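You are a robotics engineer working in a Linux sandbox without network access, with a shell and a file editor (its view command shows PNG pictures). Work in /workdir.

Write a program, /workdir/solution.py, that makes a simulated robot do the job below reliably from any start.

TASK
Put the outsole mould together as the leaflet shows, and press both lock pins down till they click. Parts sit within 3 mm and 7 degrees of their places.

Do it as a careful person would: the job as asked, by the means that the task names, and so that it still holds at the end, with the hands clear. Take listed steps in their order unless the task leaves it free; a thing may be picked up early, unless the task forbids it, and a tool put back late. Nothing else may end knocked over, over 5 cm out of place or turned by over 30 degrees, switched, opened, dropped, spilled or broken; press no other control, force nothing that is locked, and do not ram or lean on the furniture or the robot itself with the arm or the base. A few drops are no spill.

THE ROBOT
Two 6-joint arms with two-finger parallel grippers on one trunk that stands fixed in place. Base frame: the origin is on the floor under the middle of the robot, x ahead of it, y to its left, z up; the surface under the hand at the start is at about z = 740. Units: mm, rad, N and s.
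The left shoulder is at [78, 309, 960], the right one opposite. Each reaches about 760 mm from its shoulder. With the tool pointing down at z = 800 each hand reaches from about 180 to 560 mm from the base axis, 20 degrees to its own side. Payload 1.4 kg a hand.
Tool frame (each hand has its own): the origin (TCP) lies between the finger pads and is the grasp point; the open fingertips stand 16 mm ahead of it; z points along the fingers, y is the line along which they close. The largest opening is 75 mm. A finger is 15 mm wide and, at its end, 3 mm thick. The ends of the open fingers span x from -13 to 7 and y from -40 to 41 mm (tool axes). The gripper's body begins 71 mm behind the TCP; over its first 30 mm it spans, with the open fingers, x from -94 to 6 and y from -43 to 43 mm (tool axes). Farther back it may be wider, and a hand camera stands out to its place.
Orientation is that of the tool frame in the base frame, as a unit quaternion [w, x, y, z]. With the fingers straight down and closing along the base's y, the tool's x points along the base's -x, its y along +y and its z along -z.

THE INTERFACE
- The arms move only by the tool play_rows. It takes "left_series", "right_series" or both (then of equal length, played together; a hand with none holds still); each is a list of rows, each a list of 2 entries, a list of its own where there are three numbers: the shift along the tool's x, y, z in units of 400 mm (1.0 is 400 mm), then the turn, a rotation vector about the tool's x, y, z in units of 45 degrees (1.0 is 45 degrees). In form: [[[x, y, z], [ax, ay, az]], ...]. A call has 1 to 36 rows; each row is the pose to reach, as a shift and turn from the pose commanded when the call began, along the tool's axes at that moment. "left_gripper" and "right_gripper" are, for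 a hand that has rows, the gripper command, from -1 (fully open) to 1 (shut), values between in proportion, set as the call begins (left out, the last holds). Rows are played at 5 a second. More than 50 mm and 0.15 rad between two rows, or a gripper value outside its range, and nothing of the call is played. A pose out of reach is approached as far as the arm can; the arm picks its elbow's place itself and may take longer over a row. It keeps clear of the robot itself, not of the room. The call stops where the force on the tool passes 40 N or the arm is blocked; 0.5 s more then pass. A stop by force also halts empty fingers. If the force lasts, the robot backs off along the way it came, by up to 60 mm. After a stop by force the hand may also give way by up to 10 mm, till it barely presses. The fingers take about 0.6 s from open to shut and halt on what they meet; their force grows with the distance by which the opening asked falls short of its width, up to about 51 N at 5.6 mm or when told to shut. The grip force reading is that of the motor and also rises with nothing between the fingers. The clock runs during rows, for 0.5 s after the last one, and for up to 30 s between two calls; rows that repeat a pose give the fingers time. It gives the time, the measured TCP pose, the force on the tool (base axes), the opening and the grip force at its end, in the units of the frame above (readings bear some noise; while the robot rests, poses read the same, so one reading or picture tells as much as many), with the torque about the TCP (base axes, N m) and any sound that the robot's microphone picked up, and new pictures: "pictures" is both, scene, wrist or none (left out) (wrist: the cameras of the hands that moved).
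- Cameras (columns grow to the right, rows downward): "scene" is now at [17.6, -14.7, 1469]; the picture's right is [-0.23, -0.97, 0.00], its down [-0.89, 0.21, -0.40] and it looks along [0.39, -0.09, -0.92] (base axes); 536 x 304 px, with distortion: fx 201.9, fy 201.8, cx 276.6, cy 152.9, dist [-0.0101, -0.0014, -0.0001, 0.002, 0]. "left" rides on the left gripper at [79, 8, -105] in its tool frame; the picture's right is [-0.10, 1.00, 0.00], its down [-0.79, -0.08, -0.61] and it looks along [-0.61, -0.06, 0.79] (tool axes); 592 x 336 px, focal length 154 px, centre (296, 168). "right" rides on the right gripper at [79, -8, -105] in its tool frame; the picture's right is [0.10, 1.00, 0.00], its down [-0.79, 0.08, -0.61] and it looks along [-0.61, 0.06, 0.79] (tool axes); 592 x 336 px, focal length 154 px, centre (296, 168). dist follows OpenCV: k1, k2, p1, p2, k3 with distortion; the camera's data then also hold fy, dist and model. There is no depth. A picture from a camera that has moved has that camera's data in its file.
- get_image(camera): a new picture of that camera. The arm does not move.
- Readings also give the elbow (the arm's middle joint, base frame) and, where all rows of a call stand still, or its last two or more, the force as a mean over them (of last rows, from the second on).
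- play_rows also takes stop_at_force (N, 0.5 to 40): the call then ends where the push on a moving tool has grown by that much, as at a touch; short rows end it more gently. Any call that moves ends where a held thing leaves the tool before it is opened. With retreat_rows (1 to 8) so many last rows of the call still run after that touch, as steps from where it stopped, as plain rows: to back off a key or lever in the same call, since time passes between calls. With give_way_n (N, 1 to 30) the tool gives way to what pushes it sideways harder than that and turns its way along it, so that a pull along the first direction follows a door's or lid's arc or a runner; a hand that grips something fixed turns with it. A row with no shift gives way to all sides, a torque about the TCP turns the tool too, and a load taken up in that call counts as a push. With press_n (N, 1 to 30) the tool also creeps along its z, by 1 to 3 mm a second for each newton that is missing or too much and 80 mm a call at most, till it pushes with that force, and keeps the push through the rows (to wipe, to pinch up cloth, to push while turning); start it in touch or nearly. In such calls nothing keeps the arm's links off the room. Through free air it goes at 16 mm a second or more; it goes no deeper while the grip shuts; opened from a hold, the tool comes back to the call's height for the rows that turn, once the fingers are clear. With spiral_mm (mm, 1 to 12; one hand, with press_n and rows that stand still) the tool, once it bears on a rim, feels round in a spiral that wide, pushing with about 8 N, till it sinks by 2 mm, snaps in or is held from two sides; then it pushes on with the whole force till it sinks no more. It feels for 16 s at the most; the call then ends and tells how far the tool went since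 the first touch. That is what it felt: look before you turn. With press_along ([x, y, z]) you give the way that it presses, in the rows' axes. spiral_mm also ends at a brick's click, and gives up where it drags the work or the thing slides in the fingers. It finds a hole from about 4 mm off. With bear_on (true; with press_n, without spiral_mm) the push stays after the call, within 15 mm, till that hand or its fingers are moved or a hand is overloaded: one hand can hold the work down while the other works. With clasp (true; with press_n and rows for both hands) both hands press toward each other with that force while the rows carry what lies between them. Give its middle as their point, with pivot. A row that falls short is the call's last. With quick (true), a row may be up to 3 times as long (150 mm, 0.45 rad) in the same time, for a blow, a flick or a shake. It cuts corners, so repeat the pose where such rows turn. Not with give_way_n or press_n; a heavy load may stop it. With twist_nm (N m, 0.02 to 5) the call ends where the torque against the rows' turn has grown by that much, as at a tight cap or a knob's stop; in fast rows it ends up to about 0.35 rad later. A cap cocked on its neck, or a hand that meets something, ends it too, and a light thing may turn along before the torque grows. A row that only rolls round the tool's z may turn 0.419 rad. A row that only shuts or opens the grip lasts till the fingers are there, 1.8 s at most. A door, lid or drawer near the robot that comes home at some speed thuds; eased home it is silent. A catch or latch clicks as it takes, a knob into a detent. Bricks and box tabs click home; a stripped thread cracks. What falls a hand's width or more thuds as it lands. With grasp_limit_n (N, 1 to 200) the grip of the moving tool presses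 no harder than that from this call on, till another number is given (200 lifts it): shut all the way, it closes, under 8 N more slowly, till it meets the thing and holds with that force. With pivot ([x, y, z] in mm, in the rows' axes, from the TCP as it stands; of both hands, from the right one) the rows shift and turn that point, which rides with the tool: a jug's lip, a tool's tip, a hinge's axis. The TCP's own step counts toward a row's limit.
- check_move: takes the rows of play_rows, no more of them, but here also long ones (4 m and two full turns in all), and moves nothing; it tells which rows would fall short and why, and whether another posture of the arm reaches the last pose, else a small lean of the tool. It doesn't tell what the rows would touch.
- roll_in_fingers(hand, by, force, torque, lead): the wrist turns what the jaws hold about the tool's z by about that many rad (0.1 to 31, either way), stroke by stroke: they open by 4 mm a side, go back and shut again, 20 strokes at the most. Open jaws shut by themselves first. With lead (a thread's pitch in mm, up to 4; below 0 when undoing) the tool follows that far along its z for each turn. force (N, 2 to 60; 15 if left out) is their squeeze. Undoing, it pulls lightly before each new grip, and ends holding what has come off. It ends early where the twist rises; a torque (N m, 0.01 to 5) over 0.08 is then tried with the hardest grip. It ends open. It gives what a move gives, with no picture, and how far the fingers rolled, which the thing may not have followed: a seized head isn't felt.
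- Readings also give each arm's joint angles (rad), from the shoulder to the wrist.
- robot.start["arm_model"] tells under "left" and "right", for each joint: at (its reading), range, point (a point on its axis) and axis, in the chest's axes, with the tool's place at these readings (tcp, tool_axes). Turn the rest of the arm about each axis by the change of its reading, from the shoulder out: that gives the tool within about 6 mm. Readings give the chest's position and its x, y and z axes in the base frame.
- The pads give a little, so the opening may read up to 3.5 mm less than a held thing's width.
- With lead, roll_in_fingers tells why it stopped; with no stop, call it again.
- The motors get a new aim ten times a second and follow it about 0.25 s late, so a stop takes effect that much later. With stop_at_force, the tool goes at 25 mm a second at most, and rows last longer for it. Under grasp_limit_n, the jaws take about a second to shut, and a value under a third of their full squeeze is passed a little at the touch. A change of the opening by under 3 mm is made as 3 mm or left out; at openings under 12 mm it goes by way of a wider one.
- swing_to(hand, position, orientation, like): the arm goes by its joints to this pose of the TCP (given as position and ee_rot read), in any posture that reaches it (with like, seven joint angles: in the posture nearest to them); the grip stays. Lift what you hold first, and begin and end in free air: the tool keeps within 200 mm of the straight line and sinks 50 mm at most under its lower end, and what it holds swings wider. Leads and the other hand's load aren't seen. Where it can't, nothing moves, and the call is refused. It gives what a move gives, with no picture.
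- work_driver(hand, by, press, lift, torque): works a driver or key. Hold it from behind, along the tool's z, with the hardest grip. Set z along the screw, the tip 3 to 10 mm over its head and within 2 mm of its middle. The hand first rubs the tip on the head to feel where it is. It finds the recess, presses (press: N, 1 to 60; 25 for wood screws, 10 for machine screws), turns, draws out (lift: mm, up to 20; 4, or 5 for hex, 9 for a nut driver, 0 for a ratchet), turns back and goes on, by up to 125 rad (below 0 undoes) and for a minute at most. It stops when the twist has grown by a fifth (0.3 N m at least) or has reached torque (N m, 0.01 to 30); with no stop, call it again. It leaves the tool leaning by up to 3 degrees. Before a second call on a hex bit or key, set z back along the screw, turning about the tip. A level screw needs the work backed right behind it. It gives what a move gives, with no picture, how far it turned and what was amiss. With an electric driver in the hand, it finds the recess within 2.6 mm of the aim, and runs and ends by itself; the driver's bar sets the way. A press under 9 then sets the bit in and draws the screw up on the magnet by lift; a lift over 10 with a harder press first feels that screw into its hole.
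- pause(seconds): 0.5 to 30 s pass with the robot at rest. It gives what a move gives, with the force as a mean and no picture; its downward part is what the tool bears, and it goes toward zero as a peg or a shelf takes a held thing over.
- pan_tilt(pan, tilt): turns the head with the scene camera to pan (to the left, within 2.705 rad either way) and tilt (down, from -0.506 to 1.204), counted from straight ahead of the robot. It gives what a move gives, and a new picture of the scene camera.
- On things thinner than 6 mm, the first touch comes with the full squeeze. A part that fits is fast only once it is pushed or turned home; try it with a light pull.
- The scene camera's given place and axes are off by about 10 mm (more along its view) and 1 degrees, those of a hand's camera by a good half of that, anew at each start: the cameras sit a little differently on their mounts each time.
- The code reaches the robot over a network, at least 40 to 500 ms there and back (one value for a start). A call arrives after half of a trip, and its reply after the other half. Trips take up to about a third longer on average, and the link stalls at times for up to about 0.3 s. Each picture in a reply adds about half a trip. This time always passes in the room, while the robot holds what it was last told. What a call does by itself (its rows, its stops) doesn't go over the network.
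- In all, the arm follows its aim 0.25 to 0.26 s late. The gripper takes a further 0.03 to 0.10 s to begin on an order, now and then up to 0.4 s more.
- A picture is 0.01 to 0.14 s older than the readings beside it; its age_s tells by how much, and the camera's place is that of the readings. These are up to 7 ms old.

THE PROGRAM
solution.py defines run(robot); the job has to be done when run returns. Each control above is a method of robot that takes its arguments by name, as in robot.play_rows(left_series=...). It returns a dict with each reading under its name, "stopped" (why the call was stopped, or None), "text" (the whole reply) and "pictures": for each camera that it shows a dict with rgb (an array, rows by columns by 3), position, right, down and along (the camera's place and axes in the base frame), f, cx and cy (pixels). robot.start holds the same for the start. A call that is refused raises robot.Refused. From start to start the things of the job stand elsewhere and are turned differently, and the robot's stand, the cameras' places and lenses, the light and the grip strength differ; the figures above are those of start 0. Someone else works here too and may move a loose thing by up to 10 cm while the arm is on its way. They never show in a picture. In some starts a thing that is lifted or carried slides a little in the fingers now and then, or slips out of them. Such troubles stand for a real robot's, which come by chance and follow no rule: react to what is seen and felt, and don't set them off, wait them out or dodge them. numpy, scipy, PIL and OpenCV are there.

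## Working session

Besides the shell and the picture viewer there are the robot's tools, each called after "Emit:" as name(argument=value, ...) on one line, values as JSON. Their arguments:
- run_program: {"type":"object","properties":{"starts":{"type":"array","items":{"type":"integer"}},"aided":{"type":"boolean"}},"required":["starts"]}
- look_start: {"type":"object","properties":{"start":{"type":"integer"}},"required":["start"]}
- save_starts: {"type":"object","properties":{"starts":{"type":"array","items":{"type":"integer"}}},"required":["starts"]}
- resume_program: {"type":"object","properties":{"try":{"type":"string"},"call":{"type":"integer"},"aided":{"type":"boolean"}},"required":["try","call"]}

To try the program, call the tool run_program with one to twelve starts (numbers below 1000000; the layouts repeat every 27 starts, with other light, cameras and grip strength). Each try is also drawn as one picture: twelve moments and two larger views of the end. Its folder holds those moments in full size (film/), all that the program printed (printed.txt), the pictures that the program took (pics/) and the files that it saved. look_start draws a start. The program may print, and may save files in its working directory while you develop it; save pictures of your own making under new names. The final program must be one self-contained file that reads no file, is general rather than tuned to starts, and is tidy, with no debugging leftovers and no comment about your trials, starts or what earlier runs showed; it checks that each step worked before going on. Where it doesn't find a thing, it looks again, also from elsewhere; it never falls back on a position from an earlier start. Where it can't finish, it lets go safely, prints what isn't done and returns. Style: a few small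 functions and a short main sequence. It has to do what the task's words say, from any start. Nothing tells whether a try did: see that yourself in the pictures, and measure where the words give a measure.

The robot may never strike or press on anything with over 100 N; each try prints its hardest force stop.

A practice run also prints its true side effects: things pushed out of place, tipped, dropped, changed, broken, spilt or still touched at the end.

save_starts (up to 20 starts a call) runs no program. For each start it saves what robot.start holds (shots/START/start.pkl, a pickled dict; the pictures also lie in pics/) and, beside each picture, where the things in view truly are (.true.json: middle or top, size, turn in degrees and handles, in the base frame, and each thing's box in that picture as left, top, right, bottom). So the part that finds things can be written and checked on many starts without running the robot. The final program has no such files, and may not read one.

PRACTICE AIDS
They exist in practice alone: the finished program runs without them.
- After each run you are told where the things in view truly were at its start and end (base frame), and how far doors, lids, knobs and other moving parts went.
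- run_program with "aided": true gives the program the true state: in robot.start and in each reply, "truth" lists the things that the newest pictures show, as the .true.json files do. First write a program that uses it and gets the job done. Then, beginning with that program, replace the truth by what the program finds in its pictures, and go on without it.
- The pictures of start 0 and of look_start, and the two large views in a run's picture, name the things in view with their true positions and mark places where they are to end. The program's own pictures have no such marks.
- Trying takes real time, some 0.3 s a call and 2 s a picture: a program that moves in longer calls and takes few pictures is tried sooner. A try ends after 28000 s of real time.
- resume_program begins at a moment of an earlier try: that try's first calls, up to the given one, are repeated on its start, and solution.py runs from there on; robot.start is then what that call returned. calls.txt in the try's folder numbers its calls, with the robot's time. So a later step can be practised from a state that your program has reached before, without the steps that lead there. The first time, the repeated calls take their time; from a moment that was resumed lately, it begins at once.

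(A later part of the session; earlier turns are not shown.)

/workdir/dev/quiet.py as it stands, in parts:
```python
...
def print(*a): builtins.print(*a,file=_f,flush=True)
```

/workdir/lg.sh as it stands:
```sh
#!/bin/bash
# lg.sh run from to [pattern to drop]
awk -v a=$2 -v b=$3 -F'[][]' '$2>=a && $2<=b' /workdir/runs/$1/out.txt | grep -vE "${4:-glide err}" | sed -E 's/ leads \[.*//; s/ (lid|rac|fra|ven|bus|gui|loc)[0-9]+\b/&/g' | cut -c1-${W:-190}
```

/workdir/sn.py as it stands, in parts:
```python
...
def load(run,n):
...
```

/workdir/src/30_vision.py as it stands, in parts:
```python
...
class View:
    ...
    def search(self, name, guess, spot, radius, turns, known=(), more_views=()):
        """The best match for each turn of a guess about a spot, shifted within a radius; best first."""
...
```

Emit:
run_program(starts=[1,3,5,6], aided=true)

```text
start 1: the program ran to its end; ended at 2033 s after 948 calls; force stops 0; side effects: none; picture: runs/044_start1/film.png
truly, at the start (base frame, mm): heel tread plate middle [483.0, -522.0, 752.0], turned -163.0 degrees; arch tread plate middle [670.0, -346.0, 747.0], turned 153.0 degrees; ball tread plate middle [452.0, -317.0, 747.0], turned -70.0 degrees; toe tread plate middle [579.0, -387.0, 747.0], turned -141.0 degrees; heel filler middle [497.0, -438.0, 745.0], turned -67.0 degrees; mould frame middle [438.0, -57.0, 751.0], turned -97.0 degrees; mould lid middle [502.0, 147.0, 755.0], turned 0.0 degrees; guide pin middle [617.0, 235.0, 782.0], turned -90.0 degrees; air vent middle [403.0, 235.0, 776.0], turned -90.0 degrees; guide pin middle [577.0, 235.0, 782.0], turned -90.0 degrees; air vent middle [369.0, 235.0, 776.0], turned -90.0 degrees; pouring bush middle [443.0, 235.0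, 779.0], turned -90.0 degrees; lock pin middle [342.0, 310.0, 750.0], turned 171.0 degrees; lock pin middle [418.0, 282.0, 750.0], turned -134.0 degrees
truly, at the end (base frame, mm): mould frame middle [547.0, -90.0, 779.0], turned -90.0 degrees; mould lid middle [547.0, -90.0, 805.0], turned -90.0 degrees; guide pin middle [547.0, 4.0, 780.0], turned -123.0 degrees; guide pin middle [547.0, -184.0, 780.0], turned -102.0 degrees; air vent middle [431.0, -26.0, 747.0], turned 95.0 degrees; pouring bush middle [547.0, -54.0, 803.0], turned -105.0 degrees; lock pin middle [547.0, 29.0, 804.0], turned 160.0 degrees; lock pin middle [547.0, -209.0, 805.0], turned -155.0 degrees; yellow sandal middle [427.0, 495.0, 760.0], turned -5.0 degrees; shoe box right lid wing middle [381.0, 673.0, 741.0], turned to 0.0 degrees (shut 90.0, open 0.0); shoe box lid flap middle [502.0, 580.0, 741.0], turned to 0.0 degrees (shut 90.0, open 0.0); buckle pack middle [577.0, 495.0, 751.0], turned -82.0 degrees; shoe box lid middle [502.0, 676.0, 741.0], turned to 0.0 degrees (shut 90.0, open 0.0)
truly, parts that move: shoe box right lid wing turns from 90 (shut) to 0 (open) degrees: 0 at the start, 0 to 0 on the way, 0 at the end; shoe box lid flap turns from 90 (shut) to 0 (open) degrees: 0 at the start, 0 to 0 on the way, 0 at the end; shoe box right back ear turns from 90 (shut) to 0 (open) degrees: 0 at the start, 0 to 0 on the way, 0 at the end; shoe box lid turns from 90 (shut) to 0 (open) degrees: 0 at the start, 0 to 0 on the way, 0 at the end
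Not finished, as the vent is not in its place. Not in place: vent. Lock pins not pressed home: 2.

start 3: the program ran to its end; ended at 598 s after 259 calls; force stops 0; side effects: none; picture: runs/044_start3/film.png
truly, at the start (base frame, mm): heel tread plate middle [488.0, -467.0, 752.0], turned 100.0 degrees; arch tread plate middle [397.0, -370.0, 747.0], turned -170.0 degrees; ball tread plate middle [498.0, -324.0, 747.0], turned 2.0 degrees; toe tread plate middle [617.0, -387.0, 747.0], turned 166.0 degrees; size stamp middle [517.0, -251.0, 750.0], turned 77.0 degrees; heel filler middle [574.0, -310.0, 745.0], turned -144.0 degrees; mould frame middle [484.0, -87.0, 751.0], turned -92.0 degrees; mould lid middle [540.0, 111.0, 755.0], turned 2.0 degrees; guide pin middle [667.0, 235.0, 782.0], turned -90.0 degrees; air vent middle [453.0, 235.0, 776.0], turned -90.0 degrees; guide pin middle [627.0, 235.0, 782.0], turned -90.0 degrees; air vent middle [419.0, 235.0, 776.0], turned -90.0 degrees; pouring bush middle [493.0, 235.0, 779.0], turned -90.0 degrees; lock pin middle [393.0, 29.0, 750.0], turned 109.0 degrees; lock pin middle [696.0, 323.0, 750.0], turned -152.0 degrees; yellow sandal middle [477.0, 495.0, 760.0], turned -5.0 degrees
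truly, at the end (base frame, mm): heel tread plate middle [598.0, -37.0, 775.0], turned -91.0 degrees; arch tread plate middle [598.0, -79.0, 770.0], turned -90.0 degrees; ball tread plate middle [596.0, -114.0, 770.0], turned -90.0 degrees; toe tread plate middle [764.0, -457.0, 747.0], turned 12.0 degrees; heel filler middle [574.0, -310.0, 745.0], turned -144.0 degrees; mould frame middle [484.0, -87.0, 751.0], turned -92.0 degrees; mould lid middle [540.0, 111.0, 755.0], turned 2.0 degrees; guide pin middle [667.0, 235.0, 782.0], turned -90.0 degrees; air vent middle [453.0, 235.0, 776.0], turned -90.0 degrees; guide pin middle [627.0, 235.0, 782.0], turned -90.0 degrees; air vent middle [419.0, 235.0, 776.0], turned -90.0 degrees; pouring bush middle [493.0, 235.0, 779.0], turned -90.0 degrees; lock pin middle [393.0, 29.0, 750.0], turned 109.0 degrees; lock pin middle [696.0, 323.0, 750.0], turned -152.0 degrees; yellow sandal middle [477.0, 495.0, 760.0], turned -5.0 degrees; shoe box right lid wing middle [431.0, 673.0, 741.0], turned to 0.0 degrees (shut 90.0, open 0.0)
truly, parts that move: shoe box right lid wing turns from 90 (shut) to 0 (open) degrees: 0 at the start, 0 to 0 on the way, 0 at the end
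Not finished, as the toe is not in its place. Not in place: toe, filler, guide pin, guide pin, frame, lid, vent, vent, bush, lock pin, lock pin. Lock pins not pressed home: 2.

start 5: the program ran to its end; ended at 1600 s after 766 calls; force stops 1, the hardest at 40 N; side effects: none; picture: runs/044_start5/film.png
truly, at the start (base frame, mm): heel tread plate middle [554.0, -152.0, 752.0], turned -77.0 degrees; arch tread plate middle [379.0, -139.0, 747.0], turned -43.0 degrees; ball tread plate middle [691.0, -198.0, 747.0], turned -69.0 degrees; toe tread plate middle [376.0, -222.0, 747.0], turned -83.0 degrees; heel filler middle [508.0, -286.0, 745.0], turned 5.0 degrees; mould frame middle [368.0, 57.0, 751.0], turned -66.0 degrees; mould lid middle [459.0, 288.0, 755.0], turned -8.0 degrees; guide pin middle [567.0, 385.0, 782.0], turned -90.0 degrees; air vent middle [353.0, 385.0, 776.0], turned -90.0 degrees; guide pin middle [527.0, 385.0, 782.0], turned -90.0 degrees; air vent middle [319.0, 385.0, 776.0], turned -90.0 degrees; pouring bush middle [393.0, 385.0, 779.0], turned -90.0 degrees; lock pin middle [402.0, 482.0, 750.0], turned 102.0 degrees; lock pin middle [633.0, 388.0, 750.0], turned -54.0 degrees; yellow sandal middle [377.0, 645.0, 760.0], turned -5.0 degrees; shoe box lid flap middle [452.0, 730.0, 741.0], turned to 0.0 degrees (shut 90.0, open 0.0)
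truly, at the end (base frame, mm): mould frame middle [497.0, 60.0, 779.0], turned -90.0 degrees; mould lid middle [497.0, 60.0, 805.0], turned -90.0 degrees; guide pin middle [497.0, 154.0, 780.0], turned -123.0 degrees; air vent middle [427.0, 50.0, 747.0], turned -146.0 degrees; guide pin middle [497.0, -34.0, 780.0], turned -146.0 degrees; air vent middle [497.0, 126.0, 800.0], turned -135.0 degrees; pouring bush middle [497.0, 97.0, 803.0], turned -104.0 degrees; lock pin middle [497.0, 179.0, 805.0], turned 102.0 degrees; lock pin middle [500.0, -58.0, 811.0], turned -115.0 degrees; yellow sandal middle [377.0, 645.0, 760.0], turned -5.0 degrees; buckle pack middle [527.0, 645.0, 751.0], turned -82.0 degrees; shoe box lid flap middle [452.0, 730.0, 741.0], turned to 0.0 degrees (shut 90.0, open 0.0); shoe box right lid wing middle [331.0, 823.0, 741.0], turned to 0.0 degrees (shut 90.0, open 0.0)
truly, parts that move: shoe box lid flap turns from 90 (shut) to 0 (open) degrees: 0 at the start, 0 to 0 on the way, 0 at the end; shoe box right lid wing turns from 90 (shut) to 0 (open) degrees: 0 at the start, 0 to 0 on the way, 0 at the end; shoe box lid turns from 90 (shut) to 0 (open) degrees: 0 at the start, 0 to 0 on the way, 0 at the end
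Not finished, as the vent is not in its place. Not in place: vent. Lock pins not pressed home: 2.

start 6: the program ran to its end; ended at 2183 s after 986 calls; force stops 0; side effects: none; picture: runs/044_start6/film.png
truly, at the start (base frame, mm): heel tread plate middle [654.0, -361.0, 752.0], turned 176.0 degrees; arch tread plate middle [396.0, -312.0, 747.0], turned 37.0 degrees; ball tread plate middle [444.0, -418.0, 747.0], turned -72.0 degrees; toe tread plate middle [587.0, -232.0, 747.0], turned 37.0 degrees; heel filler middle [347.0, -219.0, 745.0], turned -31.0 degrees; mould frame middle [445.0, -105.0, 751.0], turned -97.0 degrees; mould lid middle [486.0, 159.0, 755.0], turned 0.0 degrees; guide pin middle [617.0, 285.0, 782.0], turned -90.0 degrees; air vent middle [403.0, 285.0, 776.0], turned -90.0 degrees; guide pin middle [577.0, 285.0, 782.0], turned -90.0 degrees; air vent middle [369.0, 285.0, 776.0], turned -90.0 degrees; pouring bush middle [443.0, 285.0, 779.0], turned -90.0 degrees; lock pin middle [398.0, 361.0, 750.0], turned -178.0 degrees; lock pin middle [658.0, 225.0, 750.0], turned -6.0 degrees; yellow sandal middle [427.0, 545.0, 760.0], turned -5.0 degrees; shoe box lid flap middle [502.0, 630.0, 741.0], turned to 0.0 degrees (shut 90.0, open 0.0)
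truly, at the end (base frame, mm): mould frame middle [546.0, -40.0, 779.0], turned -90.0 degrees; mould lid middle [546.0, -40.0, 805.0], turned -90.0 degrees; guide pin middle [547.0, 54.0, 780.0], turned -124.0 degrees; air vent middle [547.0, -98.0, 800.0], turned -135.0 degrees; guide pin middle [547.0, -134.0, 780.0], turned -146.0 degrees; air vent middle [546.0, 26.0, 800.0], turned -120.0 degrees; pouring bush middle [546.0, -4.0, 803.0], turned -104.0 degrees; lock pin middle [547.0, 79.0, 786.0], turned 163.0 degrees; lock pin middle [547.0, -159.0, 786.0], turned -147.0 degrees; yellow sandal middle [427.0, 545.0, 760.0], turned -5.0 degrees; shoe box lid flap middle [502.0, 630.0, 741.0], turned to 0.0 degrees (shut 90.0, open 0.0); shoe box right lid wing middle [381.0, 723.0, 741.0], turned to 0.0 degrees (shut 90.0, open 0.0); buckle pack middle [577.0, 545.0, 751.0], turned -82.0 degrees; shoe box lid middle [502.0, 726.0, 741.0], turned to 0.0 degrees (shut 90.0, open 0.0)
truly, parts that move: shoe box lid flap turns from 90 (shut) to 0 (open) degrees: 0 at the start, 0 to 0 on the way, 0 at the end; shoe box right lid wing turns from 90 (shut) to 0 (open) degrees: 0 at the start, 0 to 0 on the way, 0 at the end; shoe box lid turns from 90 (shut) to 0 (open) degrees: 0 at the start, 0 to 0 on the way, 0 at the end; shoe box left lid wing turns from 90 (shut) to 0 (open) degrees: 0 at the start, 0 to 0 on the way, 0 at the end
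```

```bash
cd /workdir; cat > an.py <<'E'
import sys,re
for run in sys.argv[1:]:
    print('##',run); cur=None; out=[]; n0=0
    for l in open(f'/workdir/runs/{run}/out.txt'):
        m=re.match(r'\[(\d+)\] (.*)',l)
        if not m: out.append(l.strip()[:100]); continue
        n,t=int(m[1]),m[2]
        if t.startswith('===== done'):
            e=re.search(r'err \[(.*?)\].*tilt (\d+)',t); continue
        if t.startswith('====='): out.append(f"\n{n}:{re.sub(r' t [0-9.]+','',t[6:])}")
        elif t.startswith('== plan'):
            h=re.search(r'\| (\w) c([\d.]+) w(\d+) p(\S+).*-> (\w+)',t); out.append(f'{h[1]}c{float(h[2]):.0f}w{h[3]}p{h[4]}'+('>T' if h[5]=='None' else ''))
        elif t.startswith('== sunk'): out.append('ok' if 'True' in t else f'x@{n}')
        elif t.startswith('== seated False'): out.append(f'UNSEATED@{n}')
        elif t.startswith('== slid'): out.append(f'slid@{n}')
        elif t.startswith('TROUBLE'): out.append(f'<{n} {t[8:60]}>')
        elif t.startswith('== catch'): out.append(f'catch@{n}')
        elif t.startswith('== caught'): out.append(re.sub(r'.*\] (?=[GVL])','',t))
        elif t.startswith('== pressed'): out.append(f'pressed@{n} '+t.split()[2]+' '+re.sub(r'.*tilt \d+','',t))
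        elif t.startswith('SOUND heard'): out.append(f'({t[13:30]})')
    print(' '.join(out).replace(' \n',' | '))
E
python3 an.py 044_start{1,3,5,6}
```

```text
## 044_start1

45:0 stamp rc4w11p25/25 ok | 82:1 arch rc11w43p45/45 ok | 113:2 heel rc9w43p35/35 ok | 148:3 ball rc8w59p-15/-15 ok | 182:4 toe rc10w57p30/30 ok | 217:5 filler rc5w24p30/30 x@245 ok | 265:6 guide pin lc12w10p55/55 ok | 299:7 guide pin lc5w10p35/35 slid@312 ok UNSEATED@329 lc5w10p38/35 ok | 355:8 frame rc7w7p20/20 ok | 390:9 lid lc7w12p10/10>T rc4w36p25/25 ok | 450:10 vent rc8w13p45/45 ok | 479:11 vent lc6w13p35/35 ok | 509:12 bush lc6w24p40/40 ok | 540:13 lock pin lc16w7p5/5>T rc9w20p-35/56 slid@579 slid@581 catch@615 V(57,-0,60)t0y-134 G(94,-0,40)t0 L(119,-0,35)t1  | 631:14 lock pin lc15w20p-5/-5>T lc8w20p-35/56 slid@673 catch@736 G(-94,1,40)t3 V(-65,2,61)t1y-106 L(-116,6,46)t11  (thud) UNSEATED@759 lc6w20p38/36 slid@769 catch@833 G(-94,0,40)t0 L(-118,1,34)t3  | 858:mend UNSEATED@861 UNSEATED@863 | 863:10 vent <868 no hand can take the vent> <874 no hand can take the vent> <879 no hand can take the vent> <884 no hand can take the vent> <910 no hand can take the vent> <927 no hand can take the vent> <936 no hand can take the vent> <941 no hand can take the vent> <944 the vent is not in its place>
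## 044_start3

47:0 stamp rc5w11p30/30 ok | 80:1 arch rc7w37p30/30 ok | 111:2 heel rc14w43p45/45 ok | 147:3 ball rc14w59p5/5>T rc10w59p-25/-25 ok | 202:4 toe rc14w57p40/40 <215 the toe is not between the fingers> <222 no hand can take the toe> <227 no hand can take the toe> <232 no hand can take the toe> <237 no hand can take the toe> <242 no hand can take the toe> <247 no hand can take the toe> <252 no hand can take the toe> <255 the toe is not in its place>
## 044_start5

61:0 stamp rc6w11p40/40 ok | 96:1 arch lc8w43p25/25 ok | 135:2 heel rc11w43p40/40 slid@150 ok | 173:3 ball rc16w33p40/40>T rc7w59p25/25 ok | 228:4 toe rc10w57p25/25 ok | 260:5 filler rc6w24p35/35 ok | 299:6 guide pin lc5w10p35/35 ok | 327:7 guide pin lc4w10p25/25 slid@340 ok | 356:8 frame rc7w7p25/25 ok | 390:9 lid lc6w36p25/25 ok | 422:10 vent lc5w13p30/30 ok | 453:11 vent lc3w13p15/15 ok | 486:12 bush lc3w24p20/21 ok | 513:13 lock pin lc19w7p40/40>T rc8w20p-35/56 slid@553 catch@619 G(94,-0,40)t0 L(117,3,41)t6  | 643:14 lock pin lc10w20p45/-45 catch@678 G(-94,0,40)t0 V(-66,0,60)t0y-135 L(-119,0,35)t1  | 703:mend UNSEATED@706 UNSEATED@708 | 708:10 vent <717 no hand can take the vent> rc4w13p25/26 <726 the vent is not where it was> <731 no hand can take the vent> <736 no hand can take the vent> <741 no hand can take the vent> <746 no hand can take the vent> lc6w13p35/36 <754 the vent is not where it was> <759 no hand can take the vent> <762 the vent is not in its place>
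## 044_start6

184:0 stamp rc5w11p35/35 ok | 226:1 arch rc10w43p0/0>T rc6w37p30/30 ok | 280:2 heel rc10w43p40/40 ok UNSEATED@317 lc10w43p36/35 <327 the heel is not between the fingers> lc10w43p37/35 <346 the heel is not between the fingers> lc10w43p36/35 ok | 385:3 ball rc9w59p-20/-20 ok | 419:4 toe rc18w57p20/20>T rc10w57p-15/-15 ok | 476:5 filler lc6w24p35/35 slid@493 ok | 513:6 guide pin lc8w10p45/45 ok | 552:7 guide pin lc4w10p30/30 ok | 595:8 frame rc7w7p25/25 ok | 634:9 lid lc10w13p45/45 slid@648 ok | 666:10 vent lc7w13p40/40 ok | 700:11 vent lc4w13p25/25 ok | 730:12 bush lc5w24p30/31 ok | 757:13 lock pin lc23w7p0/0>T lc8w20p-35/56 slid@792 catch@822 V(59,-0,60)t0y-135 G(94,-0,40)t1 L(121,2,35)t6  | 842:14 lock pin lc15w20p-5/-5>T lc8w20p-35/56 catch@914 G(-94,0,40)t0 V(-65,0,60)t0y-120 L(-118,1,35)t4  | 936:mend (snap) pressed@959 True  V(58,-0,60)t0y-135 G(94,-0,40)t0 L(119,-0,16)t1  (snap) pressed@977 True  G(-94,0,40)t0 V(-66,-1,60)t0y-120 L(-119,0,16)t1  | 977:mend
```

```bash
cd /workdir && W=210 ./lg.sh 044_start3 202 222 'recognise'; python3 - <<'E'
import pickle
st,L=pickle.load(open('/workdir/runs/044_start3/log.pkl','rb'))
last=None
for i,l in enumerate(L):
    t=l[2].get('truth') or []; t=t['things'] if isinstance(t,dict) else t
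    s=[(x['centre'],x['yaw'],x['tilt']) for x in t if 'toe' in x['name']]
    if s and s!=last: print(i+1,s,l[2]['right_width']); last=s
E
```

```text
[202] look r [20. 11. 84.] inn [-1.2 0.7 2. ] bas90 lid67 rac82 fra47 sta86 arc67 hee61 bal72 q3 -0.2 | 
[202] == seated True ball [23.7 -0.7 22.7] yaw 0.6 up [-1.3 1.7] true err [-0.8 0.3 -0.3] yaw 0 tilt 0
[202] ===== done ball [24.9 0. 23. ] yaw 0.0 up [0. -0.] true err [0.6 0.8 -0. ] yaw 0 tilt 0
[202] ===== 4 toe t 472.1
[204] look r [221. -8. 70.] inn [0.2 -0.3 -0.8] bas91 lid67 rac92 fra58 sta50 arc86 hee87 bal80 q3 -0.4 | 
[204] == plan toe [300.8 20.7 -0. ] yaw -100.6 up [0. 0.] true err [2.7 0.9 -0. ] yaw 256 tilt 0 | r c13.8 w57 p40/40 y74/175 o69 tilt0.00 -> toe [59. 0. 23.] 1.4s
[206] look r [299. 25. 58.] inn [-0.6 0.2 0. ] bas87 toe93 fil89 q3 -0.1 | 
[207]  glide err [0.9 -0.7 0.9] [-0.1 -0.1 -0. ] F [0.7 -0.8 2.1] T [299.8 24.3 43.2]
[208] look r [300. 24. 43.] inn [0.6 -0.4 -0.5] bas84 toe96 fil89 q3 -0.1 | 
[209]  glide err [1.2 -0.9 -0.4] [-0.1 -0. -0.2] F [-0.4 -4. 0.6] T [299.9 24.1 41.9]
[210]  glide err [0.1 -0.9 -0.9] [-0.1 -0. -0.1] F [0.1 -4.2 1. ] T [298.8 24.1 41.4]
[211] look r [298. 24. 41.] inn [-1. 0.2 -0. ] bas90 toe96 fil87 q3 -0.1 | 
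[212]  glide err [-0. -0.1 -1.2] [0. -0.1 -0. ] F [0.3 -3.8 1.4] T [298.6 24.9 23.1]
[213] look r [298. 25. 22.] inn [-0.2 -0.4 -0.6] bas83 toe75 fil86 q3 -0.1 | 
[214]  grip 0 moved [0.6 -0.9 -1.2] w 0.0 T [299. 23.7 21.3]
[215]  grip 68.5 moved [0. 0. 0.] w 68.9 T [299. 23.7 21.3]
[215] TROUBLE the toe is not between the fingers
[215] == recover 68.9
[218]  glide err [0.1 -1.9 -3.8] [-0.3 0. -0.1] F [-0.6 -0.1 -2. ] T [299.2 22.1 106.2]
[220] look r [299. 27. 72.] inn [0.9 0.7 0.4] bas89 fil83 q3 -0.4 | 
[222] look r [340. 63. 106.] inn [-0. -0.4 -0.3] q3 -0.2 | 
[222] TROUBLE no hand can take the toe
[222] == recover 74.8
1 [([617.0, -387.0, 747.0], 166.0, 0)] 75.0
214 [([764.0, -457.0, 747.0], 12.0, 0)] 0.0
```

```bash
cd /workdir && F='s/ lag \[[^]]*\] \[[^]]*\]//; s/ yaw [-0-9.]+//; s/lock pin //'; W=200 ./lg.sh 044_start1 570 760 'glide err|look|recognise' | sed -E "$F"; echo; W=200 ./lg.sh 044_start5 545 643 'glide err|look|recognise' | sed -E "$F"
```

```text
[576]  grip 0 moved [0.2 -0.7 -0.9] w 18.4 T [7.5 -215.8 18.6]
[579] == slid [-7.2 -0.5 10.2] [0.8 -13.7 -0.4] [-45.7 -252.2 27.2] up [46.3 30.8] err [0.1 -1.5 -2.4]
[579] == thread
[581] == slid [1.2 0.7 -1.8] [-0.6 1.4 -0. ] [114.2 -7.2 86.4] up [0.7 0.7] err [0.2 0.2 -0.6]
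[587]  urge F [0.6 1.4 3.9] [120.3 -2.6 54. ] up [-0. -1.] err [1. -1.1 -1. ] V(57,-1,60)t0y-135 G(94,-1,40)t3 L(119,-2,56)t2 
[595]  urge F [0.2 -1.4 5.3] [120.4 -5.9 55.6] up [0.1 -0.8] err [2.1 -1.3 -1.4] V(57,-1,60)t0y-135 G(94,-1,40)t3 L(118,-5,58)t2 
[603]  urge F [-0.1 0.8 6.9] [118.4 0.8 55.4] up [-0. -1.1] err [1.1 -1.8 -1.7] V(57,-1,60)t0y-135 G(94,-1,40)t3 L(117,2,58)t2 
[614]  urge F [0.5 0.8 1.6] [117.5 -3. 50.3] up [-0.1 -0.9] err [0.2 -1.5 -0.7] V(57,-2,60)t0y-135 G(94,-1,40)t3 L(117,-2,52)t2 
[615] == catch [117.7 -2.7 50.5] up [-0.1 -1. ] err [0.4 -1.2 -0.5] V(57,-2,60)t0y-135 G(94,-1,40)t3 L(117,-2,52)t2 
[616]  creep 1 [0.1 0.2 -0.6] [-0.3 1.7 1. ] V(57,-2,60)t0y-135 G(94,-1,40)t3 L(117,-2,50)t2 
[617]  urge F [0.8 -5.7 -0.5] [118.2 4.2 50.5] up [-0. -1.5] err [0.9 -0.6 -0.5] V(57,2,60)t0y-134 G(93,1,40)t3 L(117,4,52)t2 
[618]  urge F [-2.5 6.8 -1.1] [120.1 -2.9 48.4] up [0.2 -0.9] err [0.9 -1.4 -0.6] V(57,-2,60)t0y-135 G(94,-1,40)t3 L(119,-2,50)t2 
[619]  urge F [1.1 -7.7 0.7] [118.6 4.6 52.1] up [0.3 -1.5] err [0.4 -0.2 1.1] V(57,2,60)t0y-134 G(94,1,40)t3 L(118,4,52)t2 
[620]  urge F [-1.6 5.5 0.1] [120.2 -3.6 48.5] up [0.2 -0.6] err [1. -1.9 -0.5] V(57,-2,60)t0y-135 G(94,-1,40)t3 L(119,-2,50)t2 
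[622]  creep 2 [-0.2 0.1 -0.1] [1.3 -3.5 0.9] V(57,-0,60)t0y-134 G(94,-0,40)t1 L(119,2,50)t2 
[623]  urge F [0.4 -2.5 6.5] [120. -1.4 35. ] up [-0. -0.9] err [0.7 -1.8 -2. ] V(57,-0,60)t0y-134 G(94,-0,40)t0 L(119,-0,38)t1 
[624]  urge F [-0.3 -2. 8. ] [119.8 -1.9 31.5] up [0. -0.7] err [0.5 -2.3 -2.5] V(57,-0,60)t0y-134 G(94,-0,40)t0 L(119,-0,35)t1 
[625] == caught [120. -0.8 33.1] up [-0. -0.9] err [0.7 -1.3 -0.9] V(57,-0,60)t0y-134 G(94,-0,40)t0 L(119,-0,35)t1 
[626]  grip 26.4 moved [-0.2 0.6 0.7] w 26.4 T [121.5 -5.9 100.3]
[631] == seated True [118.7 -0.9 36.3] up [0.9 -0.6] true err [-0.1 -1.2 2.3] yaw -65 tilt 1
[631] ===== done [118.7 -0.9 36.3] up [0.9 -0.6] true err [-0.1 -1.2 2.3] yaw -65 tilt 1
[631] ===== 14 t 1239.1
[634] == plan [-432.8 -203.2 10.1] up [57. -6.2] true err [-2.2 -1.6 0. ] yaw 261 tilt 90 | l c15.1 w20 p-5/-5 y-6/30 o32 tilt-0.00 -> None [-325. -246. 10.] 5.0s
[644]  grip 0 moved [0.5 0.4 -0.2] w 18.5 T [-381.3 -208.1 20.6]
[651]  urge F [0.3 -1.6 5.6] [-325.2 -246. 9.1] up [49.7 28.5] err [-1.6 -0.5 -0.9] 
[653]  grip 26.5 moved [0.1 0.1 -0.6] w 26.5 T [-281. -220.9 20. ]
[658] == plan [-323.1 -250.2 10.1] up [48.3 30.8] true err [-1.3 -2.5 0. ] yaw -60 tilt 90 | l c7.7 w20 p-35/56 y33/60 o32 tilt-0.00 -> lock pin [-120. -2. 35.] 0.1s
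[668]  grip 0 moved [0.2 0.3 -0.3] w 18.5 T [-267.2 -214.9 19.2]
[671] == thread
[673] == slid [-1.9 1.1 4.4] [-0.2 -5. 0.4] [-118.2 -0.3 85. ] up [-2. -5.3] err [0.4 0.9 -0.1]
[680]  urge F [-0.3 -0.2 4.4] [-120.7 -2.4 55.9] up [0. -1.] err [0. 1.1 -1.1] G(-94,0,40)t2 V(-67,-2,60)t0y-105 L(-121,-4,58)t6 
[689]  urge F [-0.2 0.8 5.6] [-123. -5.8 55.9] up [0.2 -0.9] err [-0.2 1.7 -1.1] G(-94,0,40)t2 V(-67,-2,60)t0y-105 L(-123,-8,58)t6 
[698]  urge F [-1. -0.8 5. ] [-120.4 -0.8 54.6] up [0.2 -0.9] err [-1.5 0.7 -2.4] G(-94,0,40)t2 V(-67,-2,60)t0y-105 L(-119,-2,58)t6 
[707]  urge F [0.8 -0.2 5.4] [-123.8 -2.9 55.9] up [0.1 -1. ] err [-0.1 0.5 -1.1] G(-94,0,40)t2 V(-67,-2,60)t0y-105 L(-124,-4,58)t6 
[718]  urge F [-3.4 -6. 5.3] [-119.1 -4.8 54.7] up [0.1 -0.9] err [-1.3 0.8 -2.3] G(-94,0,40)t2 V(-67,-2,60)t0y-105 L(-118,-6,58)t6 
[727]  urge F [-0.4 -0.7 5.9] [-123.7 -8.2 55.1] up [0.1 -0.8] err [-0.9 0.4 -1.9] G(-94,0,40)t2 V(-67,-2,60)t0y-105 L(-123,-9,58)t6 
[735]  urge F [0.1 0.9 2.8] [-120. -0.2 45.9] up [0.6 -0.2] err [-2. -0.2 -2.1] G(-94,-1,40)t3 V(-67,-2,60)t0y-104 L(-118,0,49)t7 
[736] == catch [-119.3 1.2 47.8] up [0.4 -0.4] err [-1.3 1. -0.2] G(-94,-1,40)t3 V(-67,-2,60)t0y-104 L(-118,0,49)t7 
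[737]  creep 1 [-0.2 0.5 -1.7] [2.8 4.3 -1.2] G(-94,-1,40)t3 V(-67,-2,60)t0y-104 L(-118,0,48)t7 
[738]  urge F [-0.9 -2. -2.3] [-116.6 7.1 53.2] up [-0.4 -2.1] err [-1.1 2. 1.2] G(-94,1,40)t1 V(-66,1,60)t0y-105 L(-116,4,53)t6 
[739]  urge F [2.9 6.5 -0.2] [-119.5 -0.3 53.7] up [-0.2 -1.4] err [-1. 0.9 -1.3] G(-94,-1,40)t3 V(-66,-2,60)t0y-104 L(-119,-2,56)t6 
[740]  urge F [-4.2 -6.3 0. ] [-108.7 19.8 64.6] up [-1.6 -3.9] err [-1.9 1.7 0.5] G(-94,-1,40)t1 V(-66,-1,60)t0y-105 L(-108,16,65)t3 
[741]  urge F [4.3 7.3 -0.8] [-121.3 -1.4 49.4] up [0.4 -0.6] err [-2.4 0.3 -0.6] G(-94,-1,40)t3 V(-66,-2,60)t0y-104 L(-119,-2,51)t4 
[750]  creep 9 [0.1 -0.1 -1.2] [-0.6 -1.3 -0.4] G(-94,1,40)t3 V(-65,2,60)t0y-106 L(-116,6,48)t10 
[751]  urge F [-2.2 -1.6 9.5] [-115.7 9. 42.4] up [0.2 -1.2] err [0.1 2.4 -2.6] G(-94,1,40)t3 V(-65,2,60)t0y-106 L(-116,6,46)t11 
[752]  urge F [-3.6 -5.1 11.1] [-116. 8.3 40.1] up [0.2 -1.3] err [-0.1 1.7 -4.9] G(-94,1,40)t3 V(-65,2,61)t1y-106 L(-116,6,46)t11 
[753] == caught [-115.3 9.6 42.4] up [0.1 -1.5] err [0.5 2.8 -2.6] G(-94,1,40)t3 V(-65,2,61)t1y-106 L(-116,6,46)t11 
[754] SOUND heard: thud
[754]  grip 26.4 moved [-0.2 0.8 1.2] w 26.4 T [-118.7 2.2 110.8]
[759] == seated False [-113.7 8.4 41.8] up [-2.8 -1.4] true err [2.5 3.7 -0.3] yaw 258 tilt 9
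[759] == plan [-113.7 8.4 41.8] up [-2.8 -1.4] true err [2.5 3.7 -0.3] yaw 258 tilt 9 | l c5.5 w20 p38/36 y62/59 o32 tilt-0.03 -> lock pin [-119. 1. 35.] 0.1s

[548]  grip 0 moved [0.1 0.4 -0.5] w 18.5 T [291.8 -165.1 18.7]
[551] == thread
[553] == slid [-2.3 1. 2. ] [-0.2 -3.6 0.4] [117.9 -1.3 87.3] up [2.8 -3.4] err [0.1 -0.1 0.2]
[559]  urge F [0.1 -2.6 3.1] [118.7 0.1 54.9] up [0.4 -0.8] err [-0.4 -0.3 -1.1] V(58,-0,60)t0y-134 G(94,-0,40)t0 L(119,-0,57)t5 
[567]  urge F [0.6 -0. 7.3] [121.1 -3. 56.8] up [0.2 -0.8] err [-0.2 0.6 -0.2] V(58,-0,60)t0y-134 G(94,-0,40)t0 L(121,-4,58)t6 
[575]  urge F [-0. -0.5 3.7] [118.4 0.6 53. ] up [0.1 -0.4] err [0.1 -0.6 -1. ] V(58,-0,60)t0y-134 G(94,-0,40)t0 L(118,1,55)t6 
[586]  urge F [-0.4 0.8 6.3] [117.4 -1. 55.3] up [0.3 -1.1] err [-0.8 -0.6 -1.7] V(58,-0,60)t0y-134 G(94,-0,40)t0 L(118,-1,58)t6 
[594]  urge F [0. 0.1 5.4] [120.9 0.4 56. ] up [0.4 -1. ] err [-1.2 -1.1 -1. ] V(58,-0,60)t0y-134 G(94,-0,40)t0 L(122,1,58)t6 
[602]  urge F [2.2 -0.6 6.2] [120.5 -5.1 55.5] up [0.2 -1. ] err [-0.7 -0.6 -1.5] V(58,-0,60)t0y-134 G(94,-0,40)t0 L(121,-5,58)t6 
[610]  urge F [-0.3 -0.7 5.5] [114.9 6. 55.7] up [0.4 -0.8] err [-0.2 -0.4 -1.3] V(58,-0,60)t0y-134 G(94,-0,40)t0 L(115,6,58)t6 
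[618]  urge F [-0.5 1.1 2.3] [117. -0.6 49.7] up [-0.1 -0.3] err [-1.4 -0.8 -0.3] V(58,-1,60)t0y-135 G(94,-1,40)t2 L(118,-0,51)t7 
[619] == catch [117.3 -0.1 50.7] up [-0.2 -0.5] err [-1.1 -0.3 0.7] V(58,-1,60)t0y-135 G(94,-1,40)t2 L(118,-0,51)t7 
[620]  creep 1 [-0.3 -0.1 -0.7] [-0.6 0.5 1.3] V(58,-1,60)t0y-135 G(94,-1,40)t2 L(117,-0,49)t6 
[621]  urge F [2.5 -5.6 -0.3] [116.7 6.5 52.3] up [0.6 -1.7] err [0.7 0.6 0.2] V(58,2,60)t0y-133 G(94,1,40)t3 L(116,5,53)t5 
[622]  urge F [-3.9 5.7 -0.7] [119.5 -1.4 50. ] up [0.5 -1. ] err [0.5 -0.8 -1. ] V(59,-2,60)t0y-135 G(94,-1,40)t3 L(119,-1,52)t5 
[623]  urge F [4.2 -6.6 0.1] [116.5 6.4 52.6] up [0.4 -1.4] err [-0.6 0.7 0.6] V(58,2,60)t0y-133 G(94,1,40)t3 L(117,5,53)t6 
[624]  urge F [-3. 5.4 -1.1] [119.3 -0.2 49.8] up [0.4 -0.8] err [0.2 0.3 0.8] V(59,-1,60)t0y-135 G(95,-1,40)t3 L(119,-1,50)t6 
[634]  creep 10 [-0.1 0.1 -0.8] [0.7 -1.1 1.6] V(59,1,60)t0y-134 G(94,1,40)t2 L(118,4,49)t6 
[635]  urge F [1.8 -3.2 7.5] [117.1 1.7 37.7] up [0.6 -0.7] err [0.1 -1.6 -3.3] G(94,-0,40)t0 L(117,3,42)t6 
[636]  urge F [-0.3 -0.8 10.4] [117.2 2. 36.3] up [0.6 -0.7] err [0.2 -1.4 -3.7] G(94,-0,40)t0 L(117,3,41)t6 
[637] == caught [116.5 3.2 39. ] up [0.6 -1. ] err [-0.6 -0.4 -1. ] G(94,-0,40)t0 L(117,3,41)t6 
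[638]  grip 26.5 moved [0.3 0.2 0. ] w 26.4 T [120. -2.6 103.8]
[643] == seated True [115.9 3.5 40.9] up [1.1 -0.5] true err [-0.8 0.2 0.9] yaw -25 tilt 6
[643] ===== done [115.9 3.5 40.9] up [1.1 -0.5] true err [-0.8 0.2 0.9] yaw -25 tilt 6
[643] ===== 14 t 1311.2
```

```bash
cd /workdir && python3 - <<'E'
import cv2,numpy as np
def crop(r,n,c=(592,330),h=190):
    im=cv2.imread(f'/workdir/runs/{r}/o{n:04d}.jpg'); x,y=c; im=im[y-h:y+h,x-130:x+130].copy(); im=cv2.resize(im,None,fx=1.3,fy=1.3,interpolation=cv2.INTER_CUBIC); cv2.putText(im,f'{r[-1]}:{n}',(3,18),0,.6,(255,255,0),2); return im
import glob
for r,a,b in (('044_start1',668,680),('044_start5',548,558),('044_start1',576,586)): print(r,[int(f[-8:-4]) for f in sorted(glob.glob(f'/workdir/runs/{r}/o0*.jpg')) if a<=int(f[-8:-4])<=b])
row1=[crop('044_start1',n) for n in (669,671,673,676)]
row2=[crop('044_start5',n) for n in (549,551,553,556)]
cv2.imwrite('/workdir/v/a.png',np.vstack([np.hstack(row1),np.hstack(row2)]))
E
```

```text
044_start1 [669, 671, 673, 676, 679]
044_start5 [549, 551, 553, 556, 558]
044_start1 [577, 579, 581, 584, 586]
```

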